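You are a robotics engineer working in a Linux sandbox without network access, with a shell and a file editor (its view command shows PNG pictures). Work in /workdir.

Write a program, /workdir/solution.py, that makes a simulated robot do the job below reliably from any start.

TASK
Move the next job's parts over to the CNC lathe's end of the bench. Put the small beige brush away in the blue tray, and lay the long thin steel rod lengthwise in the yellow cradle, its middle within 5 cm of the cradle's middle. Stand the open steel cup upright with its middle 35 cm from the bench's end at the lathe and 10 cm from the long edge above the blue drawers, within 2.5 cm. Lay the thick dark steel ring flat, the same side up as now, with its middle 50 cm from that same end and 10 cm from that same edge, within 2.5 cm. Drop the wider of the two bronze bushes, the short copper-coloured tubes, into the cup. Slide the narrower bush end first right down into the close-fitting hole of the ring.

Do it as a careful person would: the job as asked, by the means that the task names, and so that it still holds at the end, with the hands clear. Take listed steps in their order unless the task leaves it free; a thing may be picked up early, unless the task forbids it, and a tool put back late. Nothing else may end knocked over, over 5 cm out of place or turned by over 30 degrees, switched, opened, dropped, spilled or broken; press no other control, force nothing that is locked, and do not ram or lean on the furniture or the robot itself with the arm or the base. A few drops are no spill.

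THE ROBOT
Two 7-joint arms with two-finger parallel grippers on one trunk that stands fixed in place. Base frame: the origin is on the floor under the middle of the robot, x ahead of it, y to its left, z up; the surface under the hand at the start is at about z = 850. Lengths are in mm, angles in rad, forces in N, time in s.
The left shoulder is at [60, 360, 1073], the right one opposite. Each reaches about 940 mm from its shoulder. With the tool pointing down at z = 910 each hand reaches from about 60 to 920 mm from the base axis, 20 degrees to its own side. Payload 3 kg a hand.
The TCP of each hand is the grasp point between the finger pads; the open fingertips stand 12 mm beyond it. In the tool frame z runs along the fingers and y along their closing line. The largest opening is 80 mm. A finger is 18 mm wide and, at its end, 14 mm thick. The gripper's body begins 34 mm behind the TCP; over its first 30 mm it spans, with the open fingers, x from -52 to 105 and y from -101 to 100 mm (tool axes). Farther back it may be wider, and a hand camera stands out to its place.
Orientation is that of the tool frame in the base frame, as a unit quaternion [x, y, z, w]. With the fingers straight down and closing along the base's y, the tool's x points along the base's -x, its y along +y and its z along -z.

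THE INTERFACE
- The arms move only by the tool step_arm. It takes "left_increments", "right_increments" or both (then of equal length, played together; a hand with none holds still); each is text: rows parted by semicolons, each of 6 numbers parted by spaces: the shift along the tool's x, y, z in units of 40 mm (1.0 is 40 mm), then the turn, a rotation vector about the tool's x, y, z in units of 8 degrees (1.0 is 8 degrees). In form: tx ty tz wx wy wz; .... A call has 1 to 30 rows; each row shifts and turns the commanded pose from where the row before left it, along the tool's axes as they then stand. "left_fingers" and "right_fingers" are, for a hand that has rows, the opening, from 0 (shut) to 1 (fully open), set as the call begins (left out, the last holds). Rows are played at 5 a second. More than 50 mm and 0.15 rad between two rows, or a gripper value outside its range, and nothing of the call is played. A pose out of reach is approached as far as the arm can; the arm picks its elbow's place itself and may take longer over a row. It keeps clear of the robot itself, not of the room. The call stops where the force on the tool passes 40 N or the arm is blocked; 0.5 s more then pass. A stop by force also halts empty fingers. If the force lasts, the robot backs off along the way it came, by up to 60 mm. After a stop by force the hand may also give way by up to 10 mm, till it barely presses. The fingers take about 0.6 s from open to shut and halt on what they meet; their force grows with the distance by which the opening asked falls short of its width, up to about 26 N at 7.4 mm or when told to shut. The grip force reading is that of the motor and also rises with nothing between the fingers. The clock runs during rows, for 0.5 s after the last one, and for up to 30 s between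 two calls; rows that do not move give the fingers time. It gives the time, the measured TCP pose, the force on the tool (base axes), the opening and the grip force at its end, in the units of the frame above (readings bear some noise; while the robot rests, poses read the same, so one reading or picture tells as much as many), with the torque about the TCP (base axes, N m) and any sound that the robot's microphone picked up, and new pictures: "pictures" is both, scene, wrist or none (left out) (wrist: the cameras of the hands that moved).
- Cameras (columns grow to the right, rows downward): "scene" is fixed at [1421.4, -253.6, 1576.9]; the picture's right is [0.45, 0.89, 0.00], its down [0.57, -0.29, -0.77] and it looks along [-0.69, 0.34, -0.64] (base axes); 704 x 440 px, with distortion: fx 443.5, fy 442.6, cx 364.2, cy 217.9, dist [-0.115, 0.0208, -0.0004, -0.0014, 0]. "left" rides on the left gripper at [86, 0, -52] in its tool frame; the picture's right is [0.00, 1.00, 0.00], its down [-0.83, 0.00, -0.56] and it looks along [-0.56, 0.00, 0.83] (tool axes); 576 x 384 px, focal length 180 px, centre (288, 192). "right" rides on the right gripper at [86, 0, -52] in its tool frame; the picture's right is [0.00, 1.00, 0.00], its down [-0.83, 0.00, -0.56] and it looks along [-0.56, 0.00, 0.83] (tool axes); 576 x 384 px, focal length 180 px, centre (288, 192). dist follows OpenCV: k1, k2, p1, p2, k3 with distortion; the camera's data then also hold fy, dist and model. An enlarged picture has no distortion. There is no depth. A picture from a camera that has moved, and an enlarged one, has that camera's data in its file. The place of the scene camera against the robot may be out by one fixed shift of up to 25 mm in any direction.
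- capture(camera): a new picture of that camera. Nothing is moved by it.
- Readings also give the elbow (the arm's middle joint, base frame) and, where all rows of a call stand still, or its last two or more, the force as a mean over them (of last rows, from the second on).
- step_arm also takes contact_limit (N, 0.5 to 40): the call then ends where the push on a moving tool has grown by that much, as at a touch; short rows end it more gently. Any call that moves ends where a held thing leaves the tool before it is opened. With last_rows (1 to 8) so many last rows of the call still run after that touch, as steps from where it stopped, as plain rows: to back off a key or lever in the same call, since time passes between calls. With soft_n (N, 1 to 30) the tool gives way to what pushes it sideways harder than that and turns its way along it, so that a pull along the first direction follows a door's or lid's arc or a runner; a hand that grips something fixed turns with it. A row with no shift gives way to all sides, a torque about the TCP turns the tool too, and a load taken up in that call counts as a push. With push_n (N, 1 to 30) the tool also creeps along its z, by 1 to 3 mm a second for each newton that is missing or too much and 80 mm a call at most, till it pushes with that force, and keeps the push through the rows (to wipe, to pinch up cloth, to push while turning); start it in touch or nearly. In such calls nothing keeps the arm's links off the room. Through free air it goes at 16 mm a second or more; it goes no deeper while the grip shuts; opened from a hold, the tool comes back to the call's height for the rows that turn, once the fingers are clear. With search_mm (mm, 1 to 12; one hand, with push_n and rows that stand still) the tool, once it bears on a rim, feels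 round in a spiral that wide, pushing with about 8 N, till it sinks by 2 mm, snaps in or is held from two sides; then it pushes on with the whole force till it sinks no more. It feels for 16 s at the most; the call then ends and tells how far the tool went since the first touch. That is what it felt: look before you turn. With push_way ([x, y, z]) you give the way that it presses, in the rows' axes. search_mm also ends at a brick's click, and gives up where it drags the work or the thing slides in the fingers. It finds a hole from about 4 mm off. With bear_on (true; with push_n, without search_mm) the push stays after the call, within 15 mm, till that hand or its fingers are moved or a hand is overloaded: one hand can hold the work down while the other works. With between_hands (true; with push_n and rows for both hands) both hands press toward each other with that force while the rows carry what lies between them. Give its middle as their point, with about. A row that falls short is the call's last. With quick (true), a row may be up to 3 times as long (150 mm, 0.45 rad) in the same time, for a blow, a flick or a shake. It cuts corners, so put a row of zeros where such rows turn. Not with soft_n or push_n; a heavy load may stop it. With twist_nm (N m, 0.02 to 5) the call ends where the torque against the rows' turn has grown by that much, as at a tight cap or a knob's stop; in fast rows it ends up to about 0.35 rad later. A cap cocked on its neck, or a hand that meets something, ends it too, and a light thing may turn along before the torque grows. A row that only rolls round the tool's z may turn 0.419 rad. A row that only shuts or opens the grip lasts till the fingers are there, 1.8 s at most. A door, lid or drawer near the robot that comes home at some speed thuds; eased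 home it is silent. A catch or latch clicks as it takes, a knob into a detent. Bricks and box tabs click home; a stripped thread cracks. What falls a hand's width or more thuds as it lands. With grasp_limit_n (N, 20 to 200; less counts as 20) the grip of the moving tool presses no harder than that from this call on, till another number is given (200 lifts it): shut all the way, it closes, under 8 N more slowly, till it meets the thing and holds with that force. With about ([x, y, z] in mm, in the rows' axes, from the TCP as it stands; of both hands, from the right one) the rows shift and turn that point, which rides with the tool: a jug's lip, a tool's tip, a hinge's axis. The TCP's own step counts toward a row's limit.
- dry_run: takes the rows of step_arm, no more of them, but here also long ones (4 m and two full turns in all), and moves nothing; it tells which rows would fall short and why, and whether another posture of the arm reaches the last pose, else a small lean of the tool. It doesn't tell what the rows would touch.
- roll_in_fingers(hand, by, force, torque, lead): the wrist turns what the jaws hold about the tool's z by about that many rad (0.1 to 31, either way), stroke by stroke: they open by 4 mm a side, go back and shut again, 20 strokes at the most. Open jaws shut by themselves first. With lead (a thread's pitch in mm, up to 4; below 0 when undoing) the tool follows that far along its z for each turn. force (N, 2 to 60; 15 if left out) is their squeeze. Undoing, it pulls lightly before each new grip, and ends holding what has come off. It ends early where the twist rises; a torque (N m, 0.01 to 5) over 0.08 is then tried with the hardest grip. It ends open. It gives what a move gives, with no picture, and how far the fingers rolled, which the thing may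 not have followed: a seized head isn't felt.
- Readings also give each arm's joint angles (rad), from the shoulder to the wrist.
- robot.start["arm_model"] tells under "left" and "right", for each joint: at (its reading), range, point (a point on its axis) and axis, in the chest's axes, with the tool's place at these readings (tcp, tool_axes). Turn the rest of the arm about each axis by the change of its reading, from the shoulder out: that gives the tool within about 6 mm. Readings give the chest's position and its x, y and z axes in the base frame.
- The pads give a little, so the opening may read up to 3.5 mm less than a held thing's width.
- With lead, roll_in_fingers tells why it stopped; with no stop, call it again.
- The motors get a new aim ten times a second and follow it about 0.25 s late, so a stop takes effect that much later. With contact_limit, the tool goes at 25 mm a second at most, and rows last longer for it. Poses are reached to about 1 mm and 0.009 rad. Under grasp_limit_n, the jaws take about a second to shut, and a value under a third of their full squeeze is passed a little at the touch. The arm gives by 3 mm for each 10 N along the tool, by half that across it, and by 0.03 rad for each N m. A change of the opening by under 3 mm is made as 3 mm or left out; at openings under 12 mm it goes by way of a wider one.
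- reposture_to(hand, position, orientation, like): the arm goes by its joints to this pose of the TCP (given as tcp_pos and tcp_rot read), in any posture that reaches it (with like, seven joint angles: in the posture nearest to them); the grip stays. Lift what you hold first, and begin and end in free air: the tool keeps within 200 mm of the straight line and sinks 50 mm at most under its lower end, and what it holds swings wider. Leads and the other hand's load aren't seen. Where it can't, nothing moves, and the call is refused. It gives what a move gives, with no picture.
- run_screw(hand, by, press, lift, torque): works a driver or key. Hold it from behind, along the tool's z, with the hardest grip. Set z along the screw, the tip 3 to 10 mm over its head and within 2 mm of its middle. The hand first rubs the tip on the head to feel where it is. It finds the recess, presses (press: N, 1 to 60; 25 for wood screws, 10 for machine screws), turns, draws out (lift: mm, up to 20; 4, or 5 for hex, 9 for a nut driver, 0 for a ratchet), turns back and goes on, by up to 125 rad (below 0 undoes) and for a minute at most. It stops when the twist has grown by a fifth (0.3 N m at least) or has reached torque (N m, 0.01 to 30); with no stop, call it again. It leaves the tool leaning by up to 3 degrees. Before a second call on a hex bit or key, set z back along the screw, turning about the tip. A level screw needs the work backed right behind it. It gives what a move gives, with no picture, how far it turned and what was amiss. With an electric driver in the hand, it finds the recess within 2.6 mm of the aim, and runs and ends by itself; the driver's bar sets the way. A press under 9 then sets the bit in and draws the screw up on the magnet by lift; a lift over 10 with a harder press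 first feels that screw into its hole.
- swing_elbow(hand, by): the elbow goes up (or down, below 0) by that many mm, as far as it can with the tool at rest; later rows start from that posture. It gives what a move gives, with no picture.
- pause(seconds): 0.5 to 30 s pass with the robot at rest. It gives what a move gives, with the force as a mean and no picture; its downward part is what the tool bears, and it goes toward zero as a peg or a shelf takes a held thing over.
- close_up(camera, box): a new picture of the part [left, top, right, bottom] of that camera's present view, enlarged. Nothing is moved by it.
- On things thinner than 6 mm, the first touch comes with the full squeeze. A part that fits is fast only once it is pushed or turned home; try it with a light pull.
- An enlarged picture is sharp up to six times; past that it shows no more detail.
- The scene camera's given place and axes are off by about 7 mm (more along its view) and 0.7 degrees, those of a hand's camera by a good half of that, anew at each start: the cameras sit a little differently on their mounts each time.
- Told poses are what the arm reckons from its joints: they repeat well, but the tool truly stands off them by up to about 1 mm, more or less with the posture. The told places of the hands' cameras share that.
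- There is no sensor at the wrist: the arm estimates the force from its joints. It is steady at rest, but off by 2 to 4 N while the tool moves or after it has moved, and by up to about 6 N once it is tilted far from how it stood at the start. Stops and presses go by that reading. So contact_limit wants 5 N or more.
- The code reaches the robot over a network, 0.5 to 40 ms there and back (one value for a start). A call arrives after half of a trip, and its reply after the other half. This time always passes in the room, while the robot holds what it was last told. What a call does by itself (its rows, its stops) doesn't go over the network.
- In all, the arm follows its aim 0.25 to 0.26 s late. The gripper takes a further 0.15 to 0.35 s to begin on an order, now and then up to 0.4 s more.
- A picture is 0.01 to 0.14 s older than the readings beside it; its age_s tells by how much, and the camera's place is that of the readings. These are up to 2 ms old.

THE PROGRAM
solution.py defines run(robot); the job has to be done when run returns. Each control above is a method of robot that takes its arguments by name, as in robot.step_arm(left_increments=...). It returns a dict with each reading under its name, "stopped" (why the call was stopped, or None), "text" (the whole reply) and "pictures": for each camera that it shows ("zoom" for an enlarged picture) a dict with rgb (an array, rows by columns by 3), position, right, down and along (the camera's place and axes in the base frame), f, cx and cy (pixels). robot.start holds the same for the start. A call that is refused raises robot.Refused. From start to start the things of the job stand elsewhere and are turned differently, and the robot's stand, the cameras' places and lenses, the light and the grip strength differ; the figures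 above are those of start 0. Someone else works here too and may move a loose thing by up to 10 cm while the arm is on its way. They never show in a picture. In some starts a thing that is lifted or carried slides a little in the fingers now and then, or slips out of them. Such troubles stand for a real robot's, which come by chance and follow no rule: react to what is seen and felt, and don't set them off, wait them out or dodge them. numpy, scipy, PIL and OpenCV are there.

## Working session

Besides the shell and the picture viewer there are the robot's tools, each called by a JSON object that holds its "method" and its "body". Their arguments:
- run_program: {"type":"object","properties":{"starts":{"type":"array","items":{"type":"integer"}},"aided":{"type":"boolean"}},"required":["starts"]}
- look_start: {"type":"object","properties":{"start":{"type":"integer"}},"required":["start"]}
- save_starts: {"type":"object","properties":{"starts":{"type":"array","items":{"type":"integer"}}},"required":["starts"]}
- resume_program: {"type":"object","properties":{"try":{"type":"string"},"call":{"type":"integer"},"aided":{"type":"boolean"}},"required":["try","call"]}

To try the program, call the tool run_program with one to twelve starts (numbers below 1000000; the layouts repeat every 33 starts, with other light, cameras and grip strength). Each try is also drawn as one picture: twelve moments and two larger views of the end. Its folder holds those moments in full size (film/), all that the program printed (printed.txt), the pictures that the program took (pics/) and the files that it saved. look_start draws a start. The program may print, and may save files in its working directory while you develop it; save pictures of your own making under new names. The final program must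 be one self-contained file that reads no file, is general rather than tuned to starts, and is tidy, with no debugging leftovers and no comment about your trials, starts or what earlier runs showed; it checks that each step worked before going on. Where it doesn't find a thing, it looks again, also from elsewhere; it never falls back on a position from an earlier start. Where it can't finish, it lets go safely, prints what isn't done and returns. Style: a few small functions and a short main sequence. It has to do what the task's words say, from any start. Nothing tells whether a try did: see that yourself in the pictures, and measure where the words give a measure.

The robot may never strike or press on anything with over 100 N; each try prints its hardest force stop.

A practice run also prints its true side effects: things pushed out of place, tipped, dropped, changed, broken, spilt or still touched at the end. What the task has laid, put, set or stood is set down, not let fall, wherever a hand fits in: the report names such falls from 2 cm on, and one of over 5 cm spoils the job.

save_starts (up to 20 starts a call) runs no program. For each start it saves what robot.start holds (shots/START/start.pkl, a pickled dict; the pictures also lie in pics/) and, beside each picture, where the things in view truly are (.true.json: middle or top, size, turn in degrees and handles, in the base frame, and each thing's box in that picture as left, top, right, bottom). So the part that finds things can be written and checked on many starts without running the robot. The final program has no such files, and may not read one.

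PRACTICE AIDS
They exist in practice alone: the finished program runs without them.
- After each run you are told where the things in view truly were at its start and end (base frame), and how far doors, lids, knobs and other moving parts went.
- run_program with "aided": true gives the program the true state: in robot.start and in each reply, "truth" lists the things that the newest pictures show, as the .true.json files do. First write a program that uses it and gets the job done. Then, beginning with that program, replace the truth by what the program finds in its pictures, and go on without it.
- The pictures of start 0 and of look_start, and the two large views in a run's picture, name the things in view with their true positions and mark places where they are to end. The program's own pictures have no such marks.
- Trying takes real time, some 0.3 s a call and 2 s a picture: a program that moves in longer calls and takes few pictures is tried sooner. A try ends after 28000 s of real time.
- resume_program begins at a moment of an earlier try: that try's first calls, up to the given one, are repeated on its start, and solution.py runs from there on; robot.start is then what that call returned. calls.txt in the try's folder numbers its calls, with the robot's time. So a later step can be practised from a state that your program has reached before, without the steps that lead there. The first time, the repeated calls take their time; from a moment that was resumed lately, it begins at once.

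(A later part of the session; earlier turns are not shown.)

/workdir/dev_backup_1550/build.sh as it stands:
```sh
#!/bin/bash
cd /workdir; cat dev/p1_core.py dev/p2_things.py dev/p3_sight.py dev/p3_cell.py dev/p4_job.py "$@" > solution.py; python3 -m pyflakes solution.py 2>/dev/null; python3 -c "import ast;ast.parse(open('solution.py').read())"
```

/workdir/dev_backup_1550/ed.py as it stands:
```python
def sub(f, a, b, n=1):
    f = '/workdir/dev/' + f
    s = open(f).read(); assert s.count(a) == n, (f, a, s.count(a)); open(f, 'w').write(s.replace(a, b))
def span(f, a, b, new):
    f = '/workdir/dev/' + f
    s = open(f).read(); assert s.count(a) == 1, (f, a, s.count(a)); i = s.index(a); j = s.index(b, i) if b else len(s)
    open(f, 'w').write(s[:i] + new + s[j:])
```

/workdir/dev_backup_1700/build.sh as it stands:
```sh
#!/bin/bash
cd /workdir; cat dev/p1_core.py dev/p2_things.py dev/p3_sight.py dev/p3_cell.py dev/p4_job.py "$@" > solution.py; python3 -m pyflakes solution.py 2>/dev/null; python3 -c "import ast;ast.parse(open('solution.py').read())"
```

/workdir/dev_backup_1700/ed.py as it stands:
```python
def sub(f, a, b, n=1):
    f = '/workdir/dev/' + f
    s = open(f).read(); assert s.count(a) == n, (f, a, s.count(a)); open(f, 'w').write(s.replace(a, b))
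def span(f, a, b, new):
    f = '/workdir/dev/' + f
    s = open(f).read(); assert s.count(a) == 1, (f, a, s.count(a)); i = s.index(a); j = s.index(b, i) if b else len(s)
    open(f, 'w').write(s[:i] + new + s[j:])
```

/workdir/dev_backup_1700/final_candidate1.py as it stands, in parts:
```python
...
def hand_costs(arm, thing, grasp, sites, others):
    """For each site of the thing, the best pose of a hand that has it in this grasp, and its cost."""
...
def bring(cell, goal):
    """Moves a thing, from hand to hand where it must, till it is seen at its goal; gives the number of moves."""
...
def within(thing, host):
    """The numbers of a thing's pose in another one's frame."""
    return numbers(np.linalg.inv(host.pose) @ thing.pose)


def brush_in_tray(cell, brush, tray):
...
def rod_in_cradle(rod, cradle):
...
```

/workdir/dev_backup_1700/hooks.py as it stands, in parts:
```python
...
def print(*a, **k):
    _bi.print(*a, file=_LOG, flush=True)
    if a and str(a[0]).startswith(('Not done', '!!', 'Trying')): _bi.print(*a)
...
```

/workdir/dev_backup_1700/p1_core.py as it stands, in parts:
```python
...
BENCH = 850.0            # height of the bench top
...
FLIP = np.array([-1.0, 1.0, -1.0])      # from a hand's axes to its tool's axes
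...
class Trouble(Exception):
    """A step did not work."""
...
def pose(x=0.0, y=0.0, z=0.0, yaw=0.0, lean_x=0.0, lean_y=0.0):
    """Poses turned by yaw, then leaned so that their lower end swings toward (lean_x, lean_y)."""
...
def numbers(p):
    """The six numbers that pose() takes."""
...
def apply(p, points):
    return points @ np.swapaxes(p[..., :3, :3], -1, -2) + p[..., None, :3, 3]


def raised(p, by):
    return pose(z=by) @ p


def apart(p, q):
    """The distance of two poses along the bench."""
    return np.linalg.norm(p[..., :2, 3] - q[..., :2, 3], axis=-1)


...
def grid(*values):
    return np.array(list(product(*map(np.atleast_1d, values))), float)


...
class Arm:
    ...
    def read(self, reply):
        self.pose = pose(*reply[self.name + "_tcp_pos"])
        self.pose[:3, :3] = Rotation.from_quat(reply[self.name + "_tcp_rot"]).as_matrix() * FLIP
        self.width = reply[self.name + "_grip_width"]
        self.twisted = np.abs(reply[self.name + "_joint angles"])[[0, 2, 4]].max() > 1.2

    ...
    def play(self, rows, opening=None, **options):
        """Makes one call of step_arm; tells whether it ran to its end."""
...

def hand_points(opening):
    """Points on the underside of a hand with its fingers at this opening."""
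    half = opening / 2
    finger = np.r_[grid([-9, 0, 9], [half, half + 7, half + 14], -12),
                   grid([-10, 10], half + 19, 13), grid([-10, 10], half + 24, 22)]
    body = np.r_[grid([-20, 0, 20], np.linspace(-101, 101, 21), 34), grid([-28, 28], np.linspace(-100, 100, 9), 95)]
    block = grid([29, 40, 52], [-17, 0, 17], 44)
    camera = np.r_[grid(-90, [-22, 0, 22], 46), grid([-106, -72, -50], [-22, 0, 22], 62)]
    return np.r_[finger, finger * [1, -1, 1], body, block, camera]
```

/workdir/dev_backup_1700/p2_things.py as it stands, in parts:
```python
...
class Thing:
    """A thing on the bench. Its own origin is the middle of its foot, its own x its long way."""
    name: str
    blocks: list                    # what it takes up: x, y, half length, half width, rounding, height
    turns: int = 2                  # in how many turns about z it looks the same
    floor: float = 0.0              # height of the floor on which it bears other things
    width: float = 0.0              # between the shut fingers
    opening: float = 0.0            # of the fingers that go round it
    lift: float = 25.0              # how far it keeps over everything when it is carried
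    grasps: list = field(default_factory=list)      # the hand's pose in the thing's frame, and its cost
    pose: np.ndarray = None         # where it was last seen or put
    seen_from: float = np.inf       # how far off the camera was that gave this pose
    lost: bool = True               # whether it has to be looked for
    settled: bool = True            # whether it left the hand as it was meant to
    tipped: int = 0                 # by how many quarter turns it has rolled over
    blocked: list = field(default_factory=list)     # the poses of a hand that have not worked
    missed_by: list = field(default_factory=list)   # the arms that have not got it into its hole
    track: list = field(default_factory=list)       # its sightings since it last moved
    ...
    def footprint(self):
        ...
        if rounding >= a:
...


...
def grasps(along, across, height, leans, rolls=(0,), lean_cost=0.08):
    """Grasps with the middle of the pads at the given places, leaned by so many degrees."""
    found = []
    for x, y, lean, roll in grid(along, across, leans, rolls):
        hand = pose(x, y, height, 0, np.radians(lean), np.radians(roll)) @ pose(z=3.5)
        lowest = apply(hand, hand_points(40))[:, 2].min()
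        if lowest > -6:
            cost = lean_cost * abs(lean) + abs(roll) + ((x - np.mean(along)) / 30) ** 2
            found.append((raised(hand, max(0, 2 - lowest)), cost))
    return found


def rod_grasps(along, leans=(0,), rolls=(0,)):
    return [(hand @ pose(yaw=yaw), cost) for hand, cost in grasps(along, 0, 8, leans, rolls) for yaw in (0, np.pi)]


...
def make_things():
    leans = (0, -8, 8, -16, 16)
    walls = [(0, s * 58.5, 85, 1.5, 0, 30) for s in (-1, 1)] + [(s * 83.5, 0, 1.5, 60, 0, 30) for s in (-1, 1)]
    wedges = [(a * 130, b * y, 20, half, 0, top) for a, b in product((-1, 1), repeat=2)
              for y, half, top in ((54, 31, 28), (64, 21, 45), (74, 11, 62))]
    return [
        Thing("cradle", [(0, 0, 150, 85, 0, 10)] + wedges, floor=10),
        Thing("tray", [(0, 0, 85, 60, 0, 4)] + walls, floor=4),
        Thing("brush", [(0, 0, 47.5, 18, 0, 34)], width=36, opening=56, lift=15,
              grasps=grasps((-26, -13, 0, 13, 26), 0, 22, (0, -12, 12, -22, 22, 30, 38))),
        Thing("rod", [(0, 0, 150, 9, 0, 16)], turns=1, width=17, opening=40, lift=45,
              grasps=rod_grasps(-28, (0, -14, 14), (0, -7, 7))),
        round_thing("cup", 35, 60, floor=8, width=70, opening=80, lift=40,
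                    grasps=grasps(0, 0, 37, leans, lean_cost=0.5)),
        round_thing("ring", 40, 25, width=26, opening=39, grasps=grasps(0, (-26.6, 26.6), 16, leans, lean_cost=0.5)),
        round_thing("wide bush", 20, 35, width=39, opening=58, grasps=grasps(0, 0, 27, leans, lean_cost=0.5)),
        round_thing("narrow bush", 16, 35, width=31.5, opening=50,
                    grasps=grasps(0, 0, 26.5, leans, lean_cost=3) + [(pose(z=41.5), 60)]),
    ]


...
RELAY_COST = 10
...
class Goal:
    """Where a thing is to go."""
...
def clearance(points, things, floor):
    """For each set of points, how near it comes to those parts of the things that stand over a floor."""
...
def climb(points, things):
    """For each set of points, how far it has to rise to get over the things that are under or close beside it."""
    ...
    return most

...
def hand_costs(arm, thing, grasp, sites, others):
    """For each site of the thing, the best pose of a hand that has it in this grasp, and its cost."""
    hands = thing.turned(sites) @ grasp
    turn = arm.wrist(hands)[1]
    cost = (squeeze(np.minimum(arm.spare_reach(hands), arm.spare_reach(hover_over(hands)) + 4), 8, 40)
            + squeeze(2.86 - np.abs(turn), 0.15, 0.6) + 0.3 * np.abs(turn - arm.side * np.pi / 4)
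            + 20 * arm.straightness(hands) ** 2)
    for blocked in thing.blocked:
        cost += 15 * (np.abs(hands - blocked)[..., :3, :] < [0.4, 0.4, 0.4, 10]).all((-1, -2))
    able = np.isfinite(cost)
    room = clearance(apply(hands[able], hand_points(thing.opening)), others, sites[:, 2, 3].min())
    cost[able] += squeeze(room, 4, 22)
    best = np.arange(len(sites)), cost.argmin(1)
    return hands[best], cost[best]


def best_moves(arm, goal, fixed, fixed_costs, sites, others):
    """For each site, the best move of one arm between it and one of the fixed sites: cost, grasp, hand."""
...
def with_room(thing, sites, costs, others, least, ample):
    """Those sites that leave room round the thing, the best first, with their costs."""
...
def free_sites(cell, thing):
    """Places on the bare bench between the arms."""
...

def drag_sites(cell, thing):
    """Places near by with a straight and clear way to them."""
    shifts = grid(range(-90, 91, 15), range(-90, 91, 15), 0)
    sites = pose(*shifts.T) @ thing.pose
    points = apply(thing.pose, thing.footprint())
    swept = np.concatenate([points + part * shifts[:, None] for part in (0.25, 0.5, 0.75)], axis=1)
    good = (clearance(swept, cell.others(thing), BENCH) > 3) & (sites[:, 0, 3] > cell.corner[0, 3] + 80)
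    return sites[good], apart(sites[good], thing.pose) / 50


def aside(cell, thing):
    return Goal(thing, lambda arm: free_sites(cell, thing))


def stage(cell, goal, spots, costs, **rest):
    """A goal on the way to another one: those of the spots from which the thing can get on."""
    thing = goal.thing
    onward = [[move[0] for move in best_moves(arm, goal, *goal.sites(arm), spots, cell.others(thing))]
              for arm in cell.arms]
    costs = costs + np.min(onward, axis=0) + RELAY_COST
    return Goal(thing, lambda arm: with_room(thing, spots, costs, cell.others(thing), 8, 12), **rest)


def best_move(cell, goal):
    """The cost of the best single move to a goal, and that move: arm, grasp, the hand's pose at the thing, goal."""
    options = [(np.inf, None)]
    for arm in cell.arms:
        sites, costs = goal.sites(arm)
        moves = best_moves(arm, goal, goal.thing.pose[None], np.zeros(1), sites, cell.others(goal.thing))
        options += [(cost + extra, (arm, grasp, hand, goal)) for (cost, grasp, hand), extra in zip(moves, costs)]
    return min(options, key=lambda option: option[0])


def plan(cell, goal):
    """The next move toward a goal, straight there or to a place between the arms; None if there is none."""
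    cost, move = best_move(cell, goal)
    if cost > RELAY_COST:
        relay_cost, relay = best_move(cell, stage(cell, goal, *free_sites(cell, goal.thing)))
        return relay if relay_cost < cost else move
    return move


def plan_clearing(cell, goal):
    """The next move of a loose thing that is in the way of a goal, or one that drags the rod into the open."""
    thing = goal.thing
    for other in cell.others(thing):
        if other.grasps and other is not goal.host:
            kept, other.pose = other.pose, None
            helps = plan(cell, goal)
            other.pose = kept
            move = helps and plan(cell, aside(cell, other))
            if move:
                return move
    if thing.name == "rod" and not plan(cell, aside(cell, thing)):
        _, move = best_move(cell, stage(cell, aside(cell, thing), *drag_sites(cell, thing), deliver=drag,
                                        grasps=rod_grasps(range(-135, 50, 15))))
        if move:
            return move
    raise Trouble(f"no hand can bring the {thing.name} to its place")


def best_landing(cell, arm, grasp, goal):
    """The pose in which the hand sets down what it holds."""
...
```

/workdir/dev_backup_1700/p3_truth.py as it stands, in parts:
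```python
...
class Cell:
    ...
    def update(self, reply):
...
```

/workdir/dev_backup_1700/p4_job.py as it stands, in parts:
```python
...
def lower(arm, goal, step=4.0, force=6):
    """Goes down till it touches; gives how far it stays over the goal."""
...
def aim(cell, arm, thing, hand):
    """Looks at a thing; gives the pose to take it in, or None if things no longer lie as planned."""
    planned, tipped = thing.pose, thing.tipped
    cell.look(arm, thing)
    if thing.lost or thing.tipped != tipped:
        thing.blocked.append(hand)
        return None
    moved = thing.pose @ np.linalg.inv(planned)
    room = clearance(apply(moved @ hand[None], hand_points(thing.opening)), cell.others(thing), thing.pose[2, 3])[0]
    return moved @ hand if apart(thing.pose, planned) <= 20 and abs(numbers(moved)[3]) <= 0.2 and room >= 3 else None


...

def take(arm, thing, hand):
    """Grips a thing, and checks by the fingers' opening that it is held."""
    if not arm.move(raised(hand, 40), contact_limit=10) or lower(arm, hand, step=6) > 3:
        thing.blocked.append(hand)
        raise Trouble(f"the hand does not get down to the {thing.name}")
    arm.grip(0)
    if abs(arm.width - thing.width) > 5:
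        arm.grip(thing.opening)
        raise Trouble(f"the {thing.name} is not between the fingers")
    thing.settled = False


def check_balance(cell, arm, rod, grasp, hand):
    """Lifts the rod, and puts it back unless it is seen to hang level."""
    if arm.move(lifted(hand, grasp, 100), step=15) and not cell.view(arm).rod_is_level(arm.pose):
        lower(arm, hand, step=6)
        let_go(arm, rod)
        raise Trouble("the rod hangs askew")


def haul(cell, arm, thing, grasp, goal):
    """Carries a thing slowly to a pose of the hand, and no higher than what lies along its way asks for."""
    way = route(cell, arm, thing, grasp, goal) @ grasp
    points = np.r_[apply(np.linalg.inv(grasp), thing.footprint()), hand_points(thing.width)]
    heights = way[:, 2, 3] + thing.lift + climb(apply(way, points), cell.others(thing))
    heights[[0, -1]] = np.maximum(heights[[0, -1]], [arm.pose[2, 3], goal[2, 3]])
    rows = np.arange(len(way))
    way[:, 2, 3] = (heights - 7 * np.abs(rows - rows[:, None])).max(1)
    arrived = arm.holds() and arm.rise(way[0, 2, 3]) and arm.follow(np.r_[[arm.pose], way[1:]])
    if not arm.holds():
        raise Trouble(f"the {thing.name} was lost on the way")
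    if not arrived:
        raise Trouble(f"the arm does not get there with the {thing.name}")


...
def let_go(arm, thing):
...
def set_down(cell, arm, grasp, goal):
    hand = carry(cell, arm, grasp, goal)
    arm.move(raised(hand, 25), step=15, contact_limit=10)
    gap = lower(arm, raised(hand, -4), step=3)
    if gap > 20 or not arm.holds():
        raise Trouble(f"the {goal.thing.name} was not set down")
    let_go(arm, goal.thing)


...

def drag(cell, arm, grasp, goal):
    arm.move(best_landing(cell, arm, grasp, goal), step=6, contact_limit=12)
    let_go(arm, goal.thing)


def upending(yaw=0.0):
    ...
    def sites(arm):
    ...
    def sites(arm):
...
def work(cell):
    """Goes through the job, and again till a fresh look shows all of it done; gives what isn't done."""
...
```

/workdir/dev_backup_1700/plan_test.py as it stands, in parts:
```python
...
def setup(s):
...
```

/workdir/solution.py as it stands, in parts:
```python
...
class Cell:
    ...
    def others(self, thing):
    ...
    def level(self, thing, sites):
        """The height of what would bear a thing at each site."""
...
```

View /workdir/runs/039_start26/film.png

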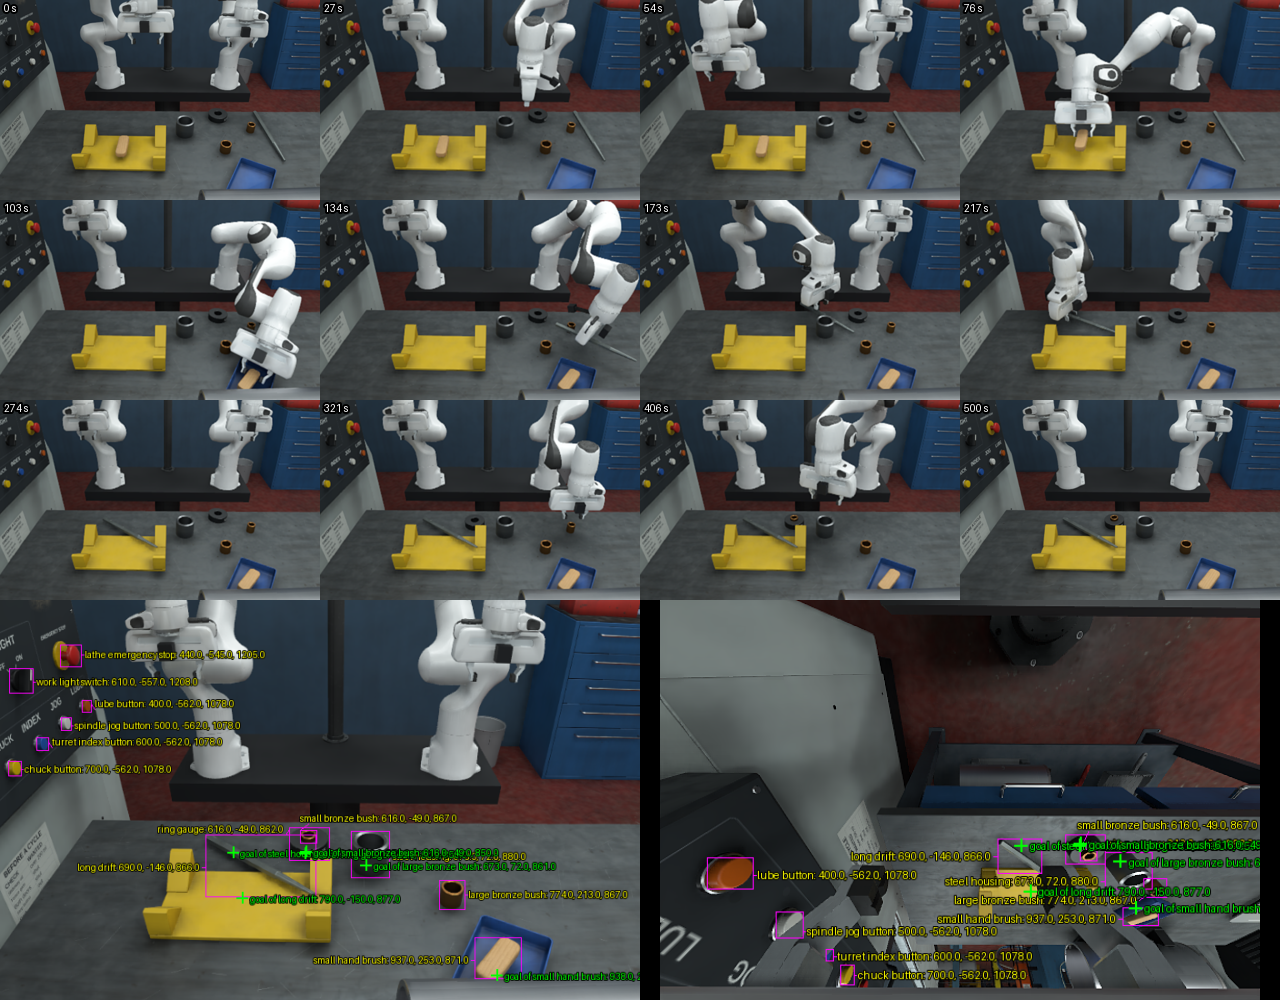

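```bash
cd /workdir; cat > /tmp/e.py <<'EOF'
import sys; sys.path.insert(0, 'dev')
from ed import *
# fingers' closing sweep
sub('p1_core.py', '''def hand_points(opening):
    """Points on the underside of a hand with its fingers at this opening."""
    half = opening / 2
    finger = np.r_[grid([-9, 0, 9], [half, half + 7, half + 14], -12),
''', '''def hand_points(opening, shut):
    """Points on the underside of a hand whose fingers go from one opening to the other."""
    half = opening / 2
    finger = np.r_[grid([-9, 0, 9], np.linspace(shut / 2, half + 14, 5), -12),
''')
sub('p2_things.py', 'hand_points(40))', 'hand_points(40, 40))')
sub('p2_things.py', '''    room = clearance(apply(hands[able], hand_points(thing.opening)), others, sites[:, 2, 3].min())
''', '''    room = clearance(apply(hands[able], hand_points(thing.opening, thing.width)), others, sites[:, 2, 3].min())
''')
sub('p4_job.py', '''    room = clearance(apply(moved @ hand[None], hand_points(thing.opening)), cell.others(thing), thing.pose[2, 3])[0]
''', '''    points = apply(moved @ hand[None], hand_points(thing.opening, thing.width))
    room = clearance(points, cell.others(thing), thing.pose[2, 3])[0]
''')
# sag
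sub('p2_things.py', '''    grasps: list = field(default_factory=list)      # the hand's''', '''    sag: float = 0.0                # how much more over obstacles, as it may sink in the fingers
    grasps: list = field(default_factory=list)      # the hand's''')
sub('p2_things.py', 'opening=56, lift=15,', 'opening=56, lift=15, sag=30,')
sub('p4_job.py', '''hand_points(thing.width)]
    heights = way[:, 2, 3] + thing.lift + climb(apply(way, points), cell.others(thing))
''', '''hand_points(thing.width, thing.width)]
    rise = climb(apply(way, points), cell.others(thing))
    heights = way[:, 2, 3] + thing.lift + rise + np.minimum(rise, thing.sag)
''')
sub('p4_job.py', 'if gap > 20 or not', 'if gap > 26 or not')
# press and drag
sub('p2_things.py', '''def rod_grasps(along, leans=(0,), rolls=(0,)):
    return [(hand @ pose(yaw=yaw), cost) for hand, cost in grasps(along, 0, 8, leans, rolls) for yaw in (0, np.pi)]
''', '''def presses(thing):
    """Poses of a hand with its fingertips just over the top of a long thing, and their costs."""
    _, _, half_length, _, _, height = thing.blocks[0]
    found = grid(np.arange(15 - half_length, min(half_length - 15, 50), 15), np.arange(4) * np.pi / 2, (0, 0.2, 0.4))
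    return [(pose(x, 0, height + 4, yaw) @ pose(lean_x=lean) @ pose(z=12), abs(x) / 20 + 5 * lean)
            for x, yaw, lean in found]
''')
sub('p2_things.py', '''              grasps=rod_grasps(-28, (0, -14, 14), (0, -7, 7))),
''', '''              grasps=[(hand @ pose(yaw=yaw), cost) for hand, cost in grasps(-28, 0, 8, (0, -14, 14), (0, -7, 7))
                      for yaw in (0, np.pi)]),
''')
span('p2_things.py', 'def drag_sites(', 'def best_move(cell', '''def aside(cell, thing):
    return Goal(thing, lambda arm: free_sites(cell, thing))


def onward_costs(cell, goal, spots):
    """For each spot, the cost of the best move from there to a goal."""
    moves = [best_moves(arm, goal, *goal.sites(arm), spots, cell.others(goal.thing)) for arm in cell.arms]
    return np.min([[move[0] for move in moves_of_arm] for moves_of_arm in moves], axis=0)


def relay(cell, goal):
    """A goal on the way to another one: places between the arms from which the thing can get on."""
    thing = goal.thing
    spots, costs = free_sites(cell, thing)
    costs = costs + onward_costs(cell, goal, spots) + RELAY_COST
    return Goal(thing, lambda arm: with_room(thing, spots, costs, cell.others(thing), 8, 12))


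def into_the_open(cell, thing):
    """The goal of dragging a thing, by a straight and clear way, to where a hand can take it."""
    shifts = grid(range(-90, 91, 15), range(-90, 91, 15), 0)
    points = apply(thing.pose, thing.footprint())
    swept = np.concatenate([points + part * shifts[:, None] for part in np.linspace(0.2, 1, 5)], axis=1)
    clear = clearance(swept, cell.others(thing), cell.level(thing, pose(*points.T)).max()) > 3
    spots = pose(*shifts[clear & (thing.pose[0, 3] + shifts[:, 0] > cell.corner[0, 3] + 80)].T) @ thing.pose
    costs = apart(spots, thing.pose) / 50 + onward_costs(cell, aside(cell, thing), spots)
    return Goal(thing, lambda arm: (spots, costs), deliver=drag, grasps=presses(thing))


''')
sub('p2_things.py', '''        relay_cost, relay = best_move(cell, stage(cell, goal, *free_sites(cell, goal.thing)))
        return relay if relay_cost < cost else move
''', '''        relay_cost, relay_move = best_move(cell, relay(cell, goal))
        return relay_move if relay_cost < cost else move
''')
sub('p2_things.py', 'or one that drags the rod into the open', 'or one that drags a long thing into the open')
sub('p2_things.py', '''    if thing.name == "rod" and not plan(cell, aside(cell, thing)):
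        _, move = best_move(cell, stage(cell, aside(cell, thing), *drag_sites(cell, thing), deliver=drag,
                                        grasps=rod_grasps(range(-135, 50, 15))))
''', '''    if thing.turns <= 2 and not plan(cell, aside(cell, thing)):
        _, move = best_move(cell, into_the_open(cell, thing))
''')
sub('p4_job.py', '''def drag(cell, arm, grasp, goal):
    arm.move(best_landing(cell, arm, grasp, goal), step=6, contact_limit=12)
    let_go(arm, goal.thing)
''', '''def drag(cell, arm, grasp, goal):
    """Slides a thing along the bench under the fingertips."""
    way = (best_landing(cell, arm, grasp, goal) @ np.linalg.inv(grasp) - goal.thing.pose)[:2, 3]
    arm.move(pose(*way) @ arm.pose, step=6, push_n=10, push_way=(-arm.pose[2, :3] * FLIP).tolist())
''')
sub('p4_job.py', '''def check_balance(''', '''def press_on(arm, thing, hand):
    """Sets the shut fingertips on a thing's top, and checks by their height that it is there."""
    arm.move(raised(hand, 35), opening=0, contact_limit=10)
    if lower(arm, raised(hand, -14)) < 2:
        thing.blocked.append(hand)
        raise Trouble(f"the {thing.name} is not felt")


def check_balance(''')
sub('p4_job.py', '''        take(arm, thing, hand)
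        if thing.name == "rod" and''', '''        (press_on if goal.deliver is drag else take)(arm, thing, hand)
        if thing.name == "rod" and''')
EOF
python3 /tmp/e.py; sed -i 's/hand_points(thing.opening))/hand_points(thing.opening,thing.width))/' dev/plan_test.py; dev/build.sh; awk 'length>120' solution.py
cat > dev/drag_test.py <<'EOF'
import sys; sys.argv, S = sys.argv[:1], sys.argv[1:]
exec(open('dev/plan_test.py').read().split("if __name__")[0])
def lay(**k):
    cell = setup(0)
    base = dict(brush=(790,-150,860,0), tray=(938,263,850,-29), rod=(685,399,850,4), cradle=(790,-150,850,-90), cup=(673,72,850,0), ring=(570,217,850,0))
    base['wide bush']=(774,213,850,0); base['narrow bush']=(660,335,850,0); base.update(k)
    for n,(x,y,z,a) in base.items(): cell.things[n].pose = pose(x,y,z,np.radians(a))
    cell.corner = pose(522,-550,850); return cell
_s = shift
def shift(cell, arm, grasp, hand, goal):
    p0 = goal.thing.pose
    _s(cell, arm, grasp, hand, goal)
    if goal.deliver is drag: out[-1] += ' DRAG %s g%s' % ((goal.thing.pose - p0)[:2,3].round(), numbers(grasp).round(1))
for k in (dict(), dict(rod=(690,-146,850,51), brush=(937,253,854,-41)), dict(brush=(900,192,850,-29))):
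    out=[]; t=time.time(); tr=work(lay(**k)); print('|'.join(out),tr,'%.0fs'%(time.time()-t))
EOF
export OMP_NUM_THREADS=1 OPENBLAS_NUM_THREADS=1; python3 dev/drag_test.py; nproc
```

```text
bru l l38 c9/9 r26/36|rod l l0 c4/23 r208/257|rod r l0 c23/25 r132/53|cup r l0 c30/37 r56/222|rin l l0 c21/21 r277/120|wid l l8 c36/60 r106/39|nar l l0 c60/29 r206/110 dip 0.0 [] 2s
rin l l0 c56/21 r276/108|nar l l0 c60/27 r206/110 dip 0.0 [Trouble('no hand can bring the rod to its place'), Trouble('no hand can bring the cup to its place'), Trouble('no hand can bring the cup to its place')] 17s
bru l l22 c4/22 r36/101 DRAG [-75. -45.] g[17.2 -0.  49.1  3.1 -0.4  0. ]|bru l l21 c14/10 r107/32|rod l l0 c4/23 r208/257|rod r l0 c23/25 r132/53|cup r l0 c30/37 r56/222|rin l l0 c21/21 r277/120|wid l l8 c36/60 r106/39|nar l l0 c60/29 r206/110 dip 0.0 [] 7s
1
```

```bash
cd /workdir; export OMP_NUM_THREADS=1 OPENBLAS_NUM_THREADS=1; cat > /tmp/t.py <<'EOF'
exec(open('dev/drag_test.py').read().split("for k in (dict()")[0])
cell = lay(rod=(690,-146,850,51), brush=(937,253,854,-41)); rod = cell.things['rod']
g = into_the_open(cell, rod); spots, costs = g.sites(None)
print(np.c_[(spots - rod.pose)[:, :2, 3], costs].round(1))
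print(best_move(cell, g)[0], plan(cell, aside(cell, rod)))
for arm in cell.arms:
    print([round(float(hand_costs(arm, rod, gr, rod.pose[None], cell.others(rod))[1][0]),1) for gr, c in g.grasps])
EOF
python3 /tmp/t.py
```

```text
[[-30. -90.  inf]
 [-30. -75.  inf]
 [-15. -90.  inf]
 [-15. -75.  inf]
 [-15. -60.  inf]
 [  0. -90.  inf]
 [  0. -75.  inf]
 [  0. -60.  inf]
 [  0. -45.  inf]
 [ 15. -90.  inf]
 [ 15. -75.  inf]
 [ 15. -60.  inf]
 [ 15. -45.  inf]
 [ 15. -30.  inf]
 [ 30. -75.  inf]
 [ 30. -60.  inf]
 [ 30. -45.  inf]
 [ 30. -30.  inf]
 [ 30. -15.  inf]
 [ 45. -60.  inf]
 [ 45. -45.  inf]
 [ 45. -30.  inf]]
inf None
[inf, inf, inf, inf, inf, inf, inf, inf, inf, inf, 1.6, 0.1, inf, inf, inf, inf, inf, inf, inf, inf, inf, inf, 1.0, 0.1, inf, inf, inf, inf, inf, inf, inf, inf, inf, inf, 0.7, 0.0, inf, inf, inf, inf, inf, inf, inf, inf, inf, inf, 0.4, 0.0, inf, inf, inf, inf, inf, inf, inf, inf, inf, inf, 0.2, 0.0, inf, inf, inf, inf, inf, inf, inf, inf, inf, inf, 0.1, 0.0, inf, inf, inf, inf, inf, inf, inf, inf, inf, inf, 1.6, 1.4, inf, inf, inf, inf, inf, inf, inf, inf, inf, inf, 3.3, 2.8, inf, inf, inf, inf, inf, inf, inf, inf, inf, inf, 4.5, 4.9, inf, inf, inf, inf, inf, inf, inf, inf, inf, inf, 5.9, 9.3, inf, inf, inf, inf, inf, inf, inf, inf, inf, inf, 5.9, inf, inf, inf, inf, inf, inf, inf, inf, inf, inf, inf, 5.9, 9.5, inf, inf, inf, inf, inf, inf, inf, inf, inf, inf, 6.0, inf]
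[5.5, 2.1, 6.5, 1.7, 6.3, 10.6, inf, inf, inf, 0.3, 0.7, 3.8, 10.2, 7.8, 9.3, 1.8, inf, inf, inf, inf, inf, 0.3, 0.5, 3.2, 10.2, 7.6, 11.8, 1.8, inf, inf, inf, inf, inf, 0.3, 0.4, 2.6, 10.2, inf, 15.0, 1.8, inf, inf, inf, inf, inf, 0.3, 0.3, 2.1, 10.2, inf, inf, 1.8, inf, inf, inf, inf, inf, 0.3, 0.3, 1.6, 10.2, inf, inf, 1.8, inf, inf, inf, inf, inf, 0.3, 0.3, 1.2, 10.2, inf, inf, 2.2, inf, inf, inf, inf, inf, 1.8, 1.8, 2.2, 4.6, 7.5, inf, 5.1, 6.6, 8.1, inf, inf, inf, 4.7, 3.6, 3.4, 4.6, 6.1, 10.8, 5.1, 6.6, 8.1, inf, inf, inf, 4.7, 4.9, 5.3, 4.6, 6.1, 10.4, 5.1, 6.5, 8.1, inf, inf, inf, 4.7, 6.2, 9.7, 4.6, 6.1, 10.0, 5.1, 6.5, 8.1, inf, inf, inf, 4.8, 6.2, inf, 4.6, 6.1, 9.5, 5.1, 6.5, 8.1, inf, inf, inf, 4.8, 6.2, 9.9, 4.6, 6.1, 9.1, 5.1, 6.5, 8.1, inf, inf, inf, 4.8, 6.2, inf]
```

```bash
cd /workdir; export OMP_NUM_THREADS=1 OPENBLAS_NUM_THREADS=1; cat > /tmp/e.py <<'EOF'
import sys; sys.path.insert(0, 'dev')
from ed import *
span('p2_things.py', 'def into_the_open(', 'def best_move(cell', '''def into_the_open(cell, thing):
    """The goal of dragging a thing, straight and over free ground, to where a hand can take it."""
    shifts = grid(range(-120, 121, 15), range(-75, 76, 15), 0)
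    swept = np.concatenate([thing.footprint() + part * shifts[:, None] for part in np.linspace(0.2, 1, 5)], axis=1)
    swept[(np.abs(swept[..., :2]) <= thing.blocks[0][2:4]).all(-1), 2] = 100       # the ground that it covers now
    floor = cell.level(thing, thing.pose @ pose(*thing.footprint().T)).max()
    spots = thing.pose @ pose(*shifts[clearance(apply(thing.pose, swept), cell.others(thing), floor) > 3].T)
    spots = spots[spots[:, 0, 3] > cell.corner[0, 3] + 70]
    costs = apart(spots, thing.pose) / 50 + onward_costs(cell, aside(cell, thing), spots)
    return Goal(thing, lambda arm: (spots, costs), deliver=drag, grasps=presses(thing))


''')
EOF
python3 /tmp/e.py; python3 dev/drag_test.py
cat > dev/fuzz_drag.py <<'EOF'
import sys; A = sys.argv[1:]; sys.argv = sys.argv[:1]
exec(open('dev/drag_test.py').read().split("for k in (dict()")[0])
name = A[0]; n = bad = drags = 0
for seed in range(int(A[1]), int(A[2])):
    rng = np.random.default_rng(seed); cell = setup(seed % 20); out = []
    cradle, tray, brush, rod = list(cell.things.values())[:4]
    th = cell.things[name]; host = cradle if name == 'rod' else (tray, cradle)[seed % 3 == 0]
    if name == 'rod': brush.pose = raised(tray.pose, 4)
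    for _ in range(500):
        a, d = rng.uniform(0, 6.3), rng.uniform(0, 190 if host is cradle else 140)
        P = pose(host.pose[0, 3] + d * np.cos(a), host.pose[1, 3] + d * np.sin(a), BENCH, rng.uniform(0, 6.3))
        if P[0, 3] > host.pose[0, 3] + 15: continue
        P[2, 3] = cell.level(th, P[None])[0]
        pts = th.footprint() * ([1, 0.5, 1] if name == 'rod' else 1)
        if clearance(apply(P[None], pts), cell.others(th), 861)[0] > 0.1 and (host is cradle or P[2, 3] == 850): break
    th.pose = P; t = time.time()
    try: bring(cell, rod_in_cradle(rod, cradle) if name == 'rod' else brush_in_tray(cell, brush, tray)); tr = ''
    except Trouble as e: tr = str(e); bad += 1
    n += 1; drags += any('DRAG' in o for o in out)
    if tr or any('DRAG' in o for o in out): print(seed, within(replace(th, pose=P), host)[:4].round(1), numbers(P)[:4].round(1), '|'.join(out), tr, '%.0fs' % (time.time() - t), flush=True)
print(n, 'bad', bad, 'drags', drags)
EOF
timeout 280 python3 dev/fuzz_drag.py rod 0 50; timeout 250 python3 dev/fuzz_drag.py brush 0 50
```

```text
bru l l38 c9/9 r26/36|rod l l0 c4/23 r208/257|rod r l0 c23/25 r132/53|cup r l0 c30/37 r56/222|rin l l0 c21/21 r277/120|wid l l8 c36/60 r106/39|nar l l0 c60/29 r206/110 dip 0.0 [] 2s
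rod r l0 c24/56 r191/284 DRAG [-76. -93.] g[-60.    0.   32.   -1.6  -0.   -0. ]|rod r l0 c19/25 r261/53|cup r l0 c30/37 r56/222|rin l l0 c21/21 r277/120|wid l l8 c36/60 r106/39|nar l l0 c60/29 r206/110 dip 0.0 [] 5s
bru l l22 c4/23 r36/102 DRAG [-76. -44.] g[17.2 -0.  49.1  3.1 -0.4  0. ]|bru l l21 c14/10 r108/32|rod l l0 c4/23 r208/257|rod r l0 c23/25 r132/53|cup r l0 c30/37 r56/222|rin l l0 c21/21 r277/120|wid l l8 c36/60 r106/39|nar l l0 c60/29 r206/110 dip 0.0 [] 8s
2 [ 137.8 -121.7    0.    -0.4] [ 668.3 -337.8  850.    -2. ] rod r l11 c21/60 r226/260 DRAG [-44. -63.] g[32.4 -0.  31.8  3.1 -0.2  0. ]|rod r l0 c30/40 r231/54  4s
6 [-132.2 -133.1    0.    -0.7] [656.9 -17.8 850.   -2.3] rod l l11 c6/16 r132/95 DRAG [80. 90.] g[-45.   -2.4  31.8   1.6   0.    0.2]|rod l l0 c4/23 r62/276|rod r l0 c23/25 r91/53  4s
7 [ 121.9 -119.2    0.     0.2] [ 670.8 -321.9  850.    -1.4] rod r l11 c18/23 r236/254 DRAG [-20.  27.] g[-0.  -2.4 31.8  1.6  0.   0.2]|rod r l0 c18/40 r213/54  4s
18 [ -79.9 -110.5    0.    -2.9] [ 729.5 -120.1  850.     1.8] rod r l0 c10/15 r97/127 DRAG [-29.  -6.] g[-15.   0.  32.   0.  -0.  -0.]|rod r l9 c14/20 r129/49  4s
19 [   0.2 -105.8    0.    -1.5] [ 734.2 -200.2  850.    -3.1] rod r l0 c26/41 r143/184 DRAG [-46.  12.] g[30.   0.  32.   3.1 -0.  -0. ]|rod r l9 c23/36 r128/40  4s
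24 [   5.2 -107.1    0.    -1.1] [ 682.9 -205.2  850.    -2.7] rod r l0 c18/54 r208/311 DRAG [-89. -92.] g[45.   0.  32.   1.6 -0.  -0. ]|rod r l0 c29/21 r242/54  4s
25 [   5.6 -118.9    0.    -0.9] [ 671.1 -255.6  850.    -2.5] rod r l0 c6/22 r186/251 DRAG [ -57. -122.] g[ 0.   0.  32.   1.6 -0.  -0. ]|rod r l14 c18/24 r267/72  4s
33 [103.    5.4  10.    2.8] [ 795.4 -353.   860.     1.3] rod r l0 c9/27 r71/97 DRAG [ -35. -115.] g[ 0.   0.  32.  -1.6 -0.  -0. ]|rod r l0 c39/25 r101/71  4s
35 [ -48.7 -165.6    0.     0.4] [ 624.4 -201.3  850.    -1.2] rod r l0 c17/30 r218/242 DRAG [-16. -39.] g[15.  0. 32.  0. -0. -0.]|rod r l0 c28/40 r250/65  4s
36 [ -73.3 -107.1    0.    -1.5] [ 682.9 -176.7  850.    -3.1] rod r l0 c16/31 r172/224 DRAG [-41. -48.] g[15.   0.  32.   3.1 -0.  -0. ]|rod r l0 c21/40 r182/65  4s
41 [  75.5 -127.4    0.     2.7] [ 662.6 -325.5  850.     1.1] rod r l0 c14/29 r203/244 DRAG [-41. -46.] g[ 0.   0.  32.  -1.6 -0.  -0. ]|rod r l0 c21/25 r256/71  4s
47 [  53.2 -146.8    0.    -0.9] [ 643.2 -253.2  850.    -2.4] rod r l0 c30/51 r213/234 DRAG [-29.  34.] g[ 0.   0.  32.   1.6 -0.  -0. ]|rod r l0 c27/40 r209/54  4s
48 [-72.8 -86.6   0.   -1.5] [ 703.4 -127.2  850.    -3. ] rod r l0 c17/23 r165/249 DRAG [-70. -52.] g[45.   0.  32.   3.1 -0.  -0. ]|rod r l0 c30/40 r178/54  4s
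50 bad 0 drags 13
1 [ -23.  -105.1    0.    -2. ] [849.6 146.6 850.    1.3] bru l l11 c19/36 r31/91 DRAG [-58.  14.] g[-17.5  -2.4  49.8   1.6   0.    0.2]|bru l l22 c25/10 r46/43  10s
8 [26.3 86.7  0.  -3.1] [866.8 225.1 850.   -0.5] bru l l22 c17/22 r42/113 DRAG [-64.  39.] g[27.5  4.7 49.1 -1.6 -0.  -0.4]|bru l l0 c22/22 r70/122|bru l l29 c19/9 r160/40  8s
10 [100.2  60.9   0.    1.3] [860.6 130.8 850.   -1.4] bru l l22 c11/41 r31/94 DRAG [-74. -13.] g[27.5 -4.7 49.1  1.6  0.   0.4]|bru l l21 c19/10 r84/29  7s
11 [123.   34.5   0.   -1.5] [838.4 331.5 850.    0.7] bru l l0 c27/37 r39/92 DRAG [-55. -29.] g[-17.5   0.   50.   -1.6  -0.   -0. ]|bru l l21 c23/7 r138/23  8s
13 [ -31.1 -135.5    0.     0. ] [889.5 -57.7 850.    0.2]  no hand can bring the brush to its place 6s
16 [ 20.3 -92.9   0.   -0.3] [874.2 208.6 850.   -2.6] bru l l22 c17/21 r43/99 DRAG [-59. -17.] g[-17.5   4.7  49.1  -1.6  -0.   -0.4]|bru l l0 c24/25 r52/228|bru l l38 c18/8 r106/19  7s
18 [ -79.9 -110.5    0.    -2.9] [ 729.5 -120.1  850.     1.8] bru r l0 c22/24 r95/143 DRAG [-38. -38.] g[-2.5  0.  50.  -1.6 -0.  -0. ]|bru r l0 c20/27 r144/65|bru l l22 c20/19 r200/30  8s
20 [-52.3  68.    0.    0.7] [924.7 135.7 850.    2.9] bru l l22 c4/21 r24/82 DRAG [-62.  -3.] g[-37.2   0.   49.1   0.    0.4  -0. ]|bru l l21 c18/5 r69/17  5s
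23 [-32.9  89.5   0.   -0.1] [881.2 350.2 850.    0.8] bru l l11 c19/20 r38/47 DRAG [-11.  53.] g[-32.5   2.4  49.8  -1.6  -0.   -0.2]|bru l l22 c19/24 r39/155|bru l l29 c19/4 r176/25  7s
26 [74.2 86.3  0.  -0.2] [857.  203.9 850.   -2.8] bru l l22 c19/21 r43/97 DRAG [-57. -18.] g[12.5 -4.7 49.1  1.6  0.   0.4]|bru l l11 c22/11 r82/41  8s
29 [-129.7  -26.     0.     1.1] [967.8 330.9 850.   -0.8]  no hand can bring the brush to its place 5s
32 [119.3  22.8   0.    1.8] [806.8 233.7 850.   -2.7] bru l l0 c16/54 r46/70 DRAG [-18.  41.] g[-2.5  0.  50.   1.6 -0.  -0. ]|bru l l12 c21/10 r120/36  8s
33 [ -36.7 -101.6    0.     1. ] [ 688.4 -213.3  850.    -0.6] bru r l0 c22/29 r158/211 DRAG [-45. -43.] g[-2.5  0.  50.   3.1 -0.  -0. ]|bru l l22 c31/10 r52/28  7s
35 [ 34.3 -92.9   0.    1.5] [868.8 248.  850.   -1.9] bru l l22 c23/42 r57/94 DRAG [-37. 111.] g[-32.5  -4.7  49.1   1.6   0.    0.4]|bru l l12 c21/11 r54/38  8s
39 [   2.  -102.5    0.     2.4] [ 737.5 -202.   850.     0.9] bru r l0 c28/28 r108/137 DRAG [-32.   8.] g[-2.5  0.  50.   3.1 -0.  -0. ]|bru r l22 c23/18 r80/39|bru l l29 c15/10 r97/32  7s
40 [-72.9  99.8   0.   -1.7] [911.1 100.4 850.    0.5]  no hand can bring the brush to its place 4s
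43 [-16.7  84.1   0.    0. ] [895.5 359.6 850.    1. ] bru l l22 c13/33 r36/61 DRAG [-28.  38.] g[-2.5  4.7 49.1 -1.6 -0.  -0.4]|bru l l22 c16/24 r42/152|bru l l29 c19/4 r176/25  7s
45 [ 45.4 -89.6   0.    0.1] [ 700.4 -295.4  850.    -1.5] bru r l0 c24/28 r162/221 DRAG [-58. -21.] g[-2.5  0.  50.   3.1 -0.  -0. ]|bru r l12 c20/29 r220/95|bru l l22 c39/14 r219/36  8s
47 [ -33.  -100.2    0.     2.7] [922.9 219.6 850.    2.9] bru l l22 c4/29 r38/84 DRAG [-57. -49.] g[32.2 -0.  49.1  3.1 -0.4  0. ]|bru l l22 c19/10 r62/37  5s
50 bad 3 drags 16
```

```bash
cd /workdir; cat > dev/x_drop2.py <<'EOF'

# ---- injected drops at the worst places (brush and rod only)
_haul, _DONE = haul, set()
_RANGE = {'brush': ('tray', 60, 135), 'rod': ('cradle', 40, 190)}
def haul(cell, arm, thing, grasp, goal):
    if thing.name not in _RANGE or thing.name in _DONE or apart(goal @ np.linalg.inv(grasp), cell.things[_RANGE[thing.name][0]].pose) > 55:
        return _haul(cell, arm, thing, grasp, goal)
    host, lo, hi = _RANGE[thing.name]
    at = np.random.default_rng(int(abs(arm.pose[0, 3]) * 1000)).uniform(lo, hi)
    follow = arm.follow
    def f(path, **o):
        d = apart(path @ np.linalg.inv(grasp), cell.things[host].pose)
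        if len(path) < 14 or d.min() > at: return follow(path, **o)
        k = max(int(np.argmax(d < at)), 1); _DONE.add(thing.name); held = arm.gripped
        follow(path[:k + 1]); print('!! drop', thing.name, round(d[k]), numbers(path[k] @ np.linalg.inv(grasp)).round(1))
        arm.play(np.zeros((4, 6)), min(80, thing.width + 8)); arm.play(np.zeros((4, 6)), 0); arm.gripped = held
        return False
    arm.follow = f
    try: return _haul(cell, arm, thing, grasp, goal)
    finally: del arm.follow
def work(cell):
    cradle, tray, brush, rod, cup, ring, wide, narrow = cell.things.values()
    troubles = []
    for goal in (brush_in_tray(cell, brush, tray), rod_in_cradle(rod, cradle)):
        try: bring(cell, goal)
        except Trouble as t: troubles.append(t)
    return troubles
EOF
dev/build.sh dev/hooks.py dev/x_drop2.py
```

```text
(no output)
```

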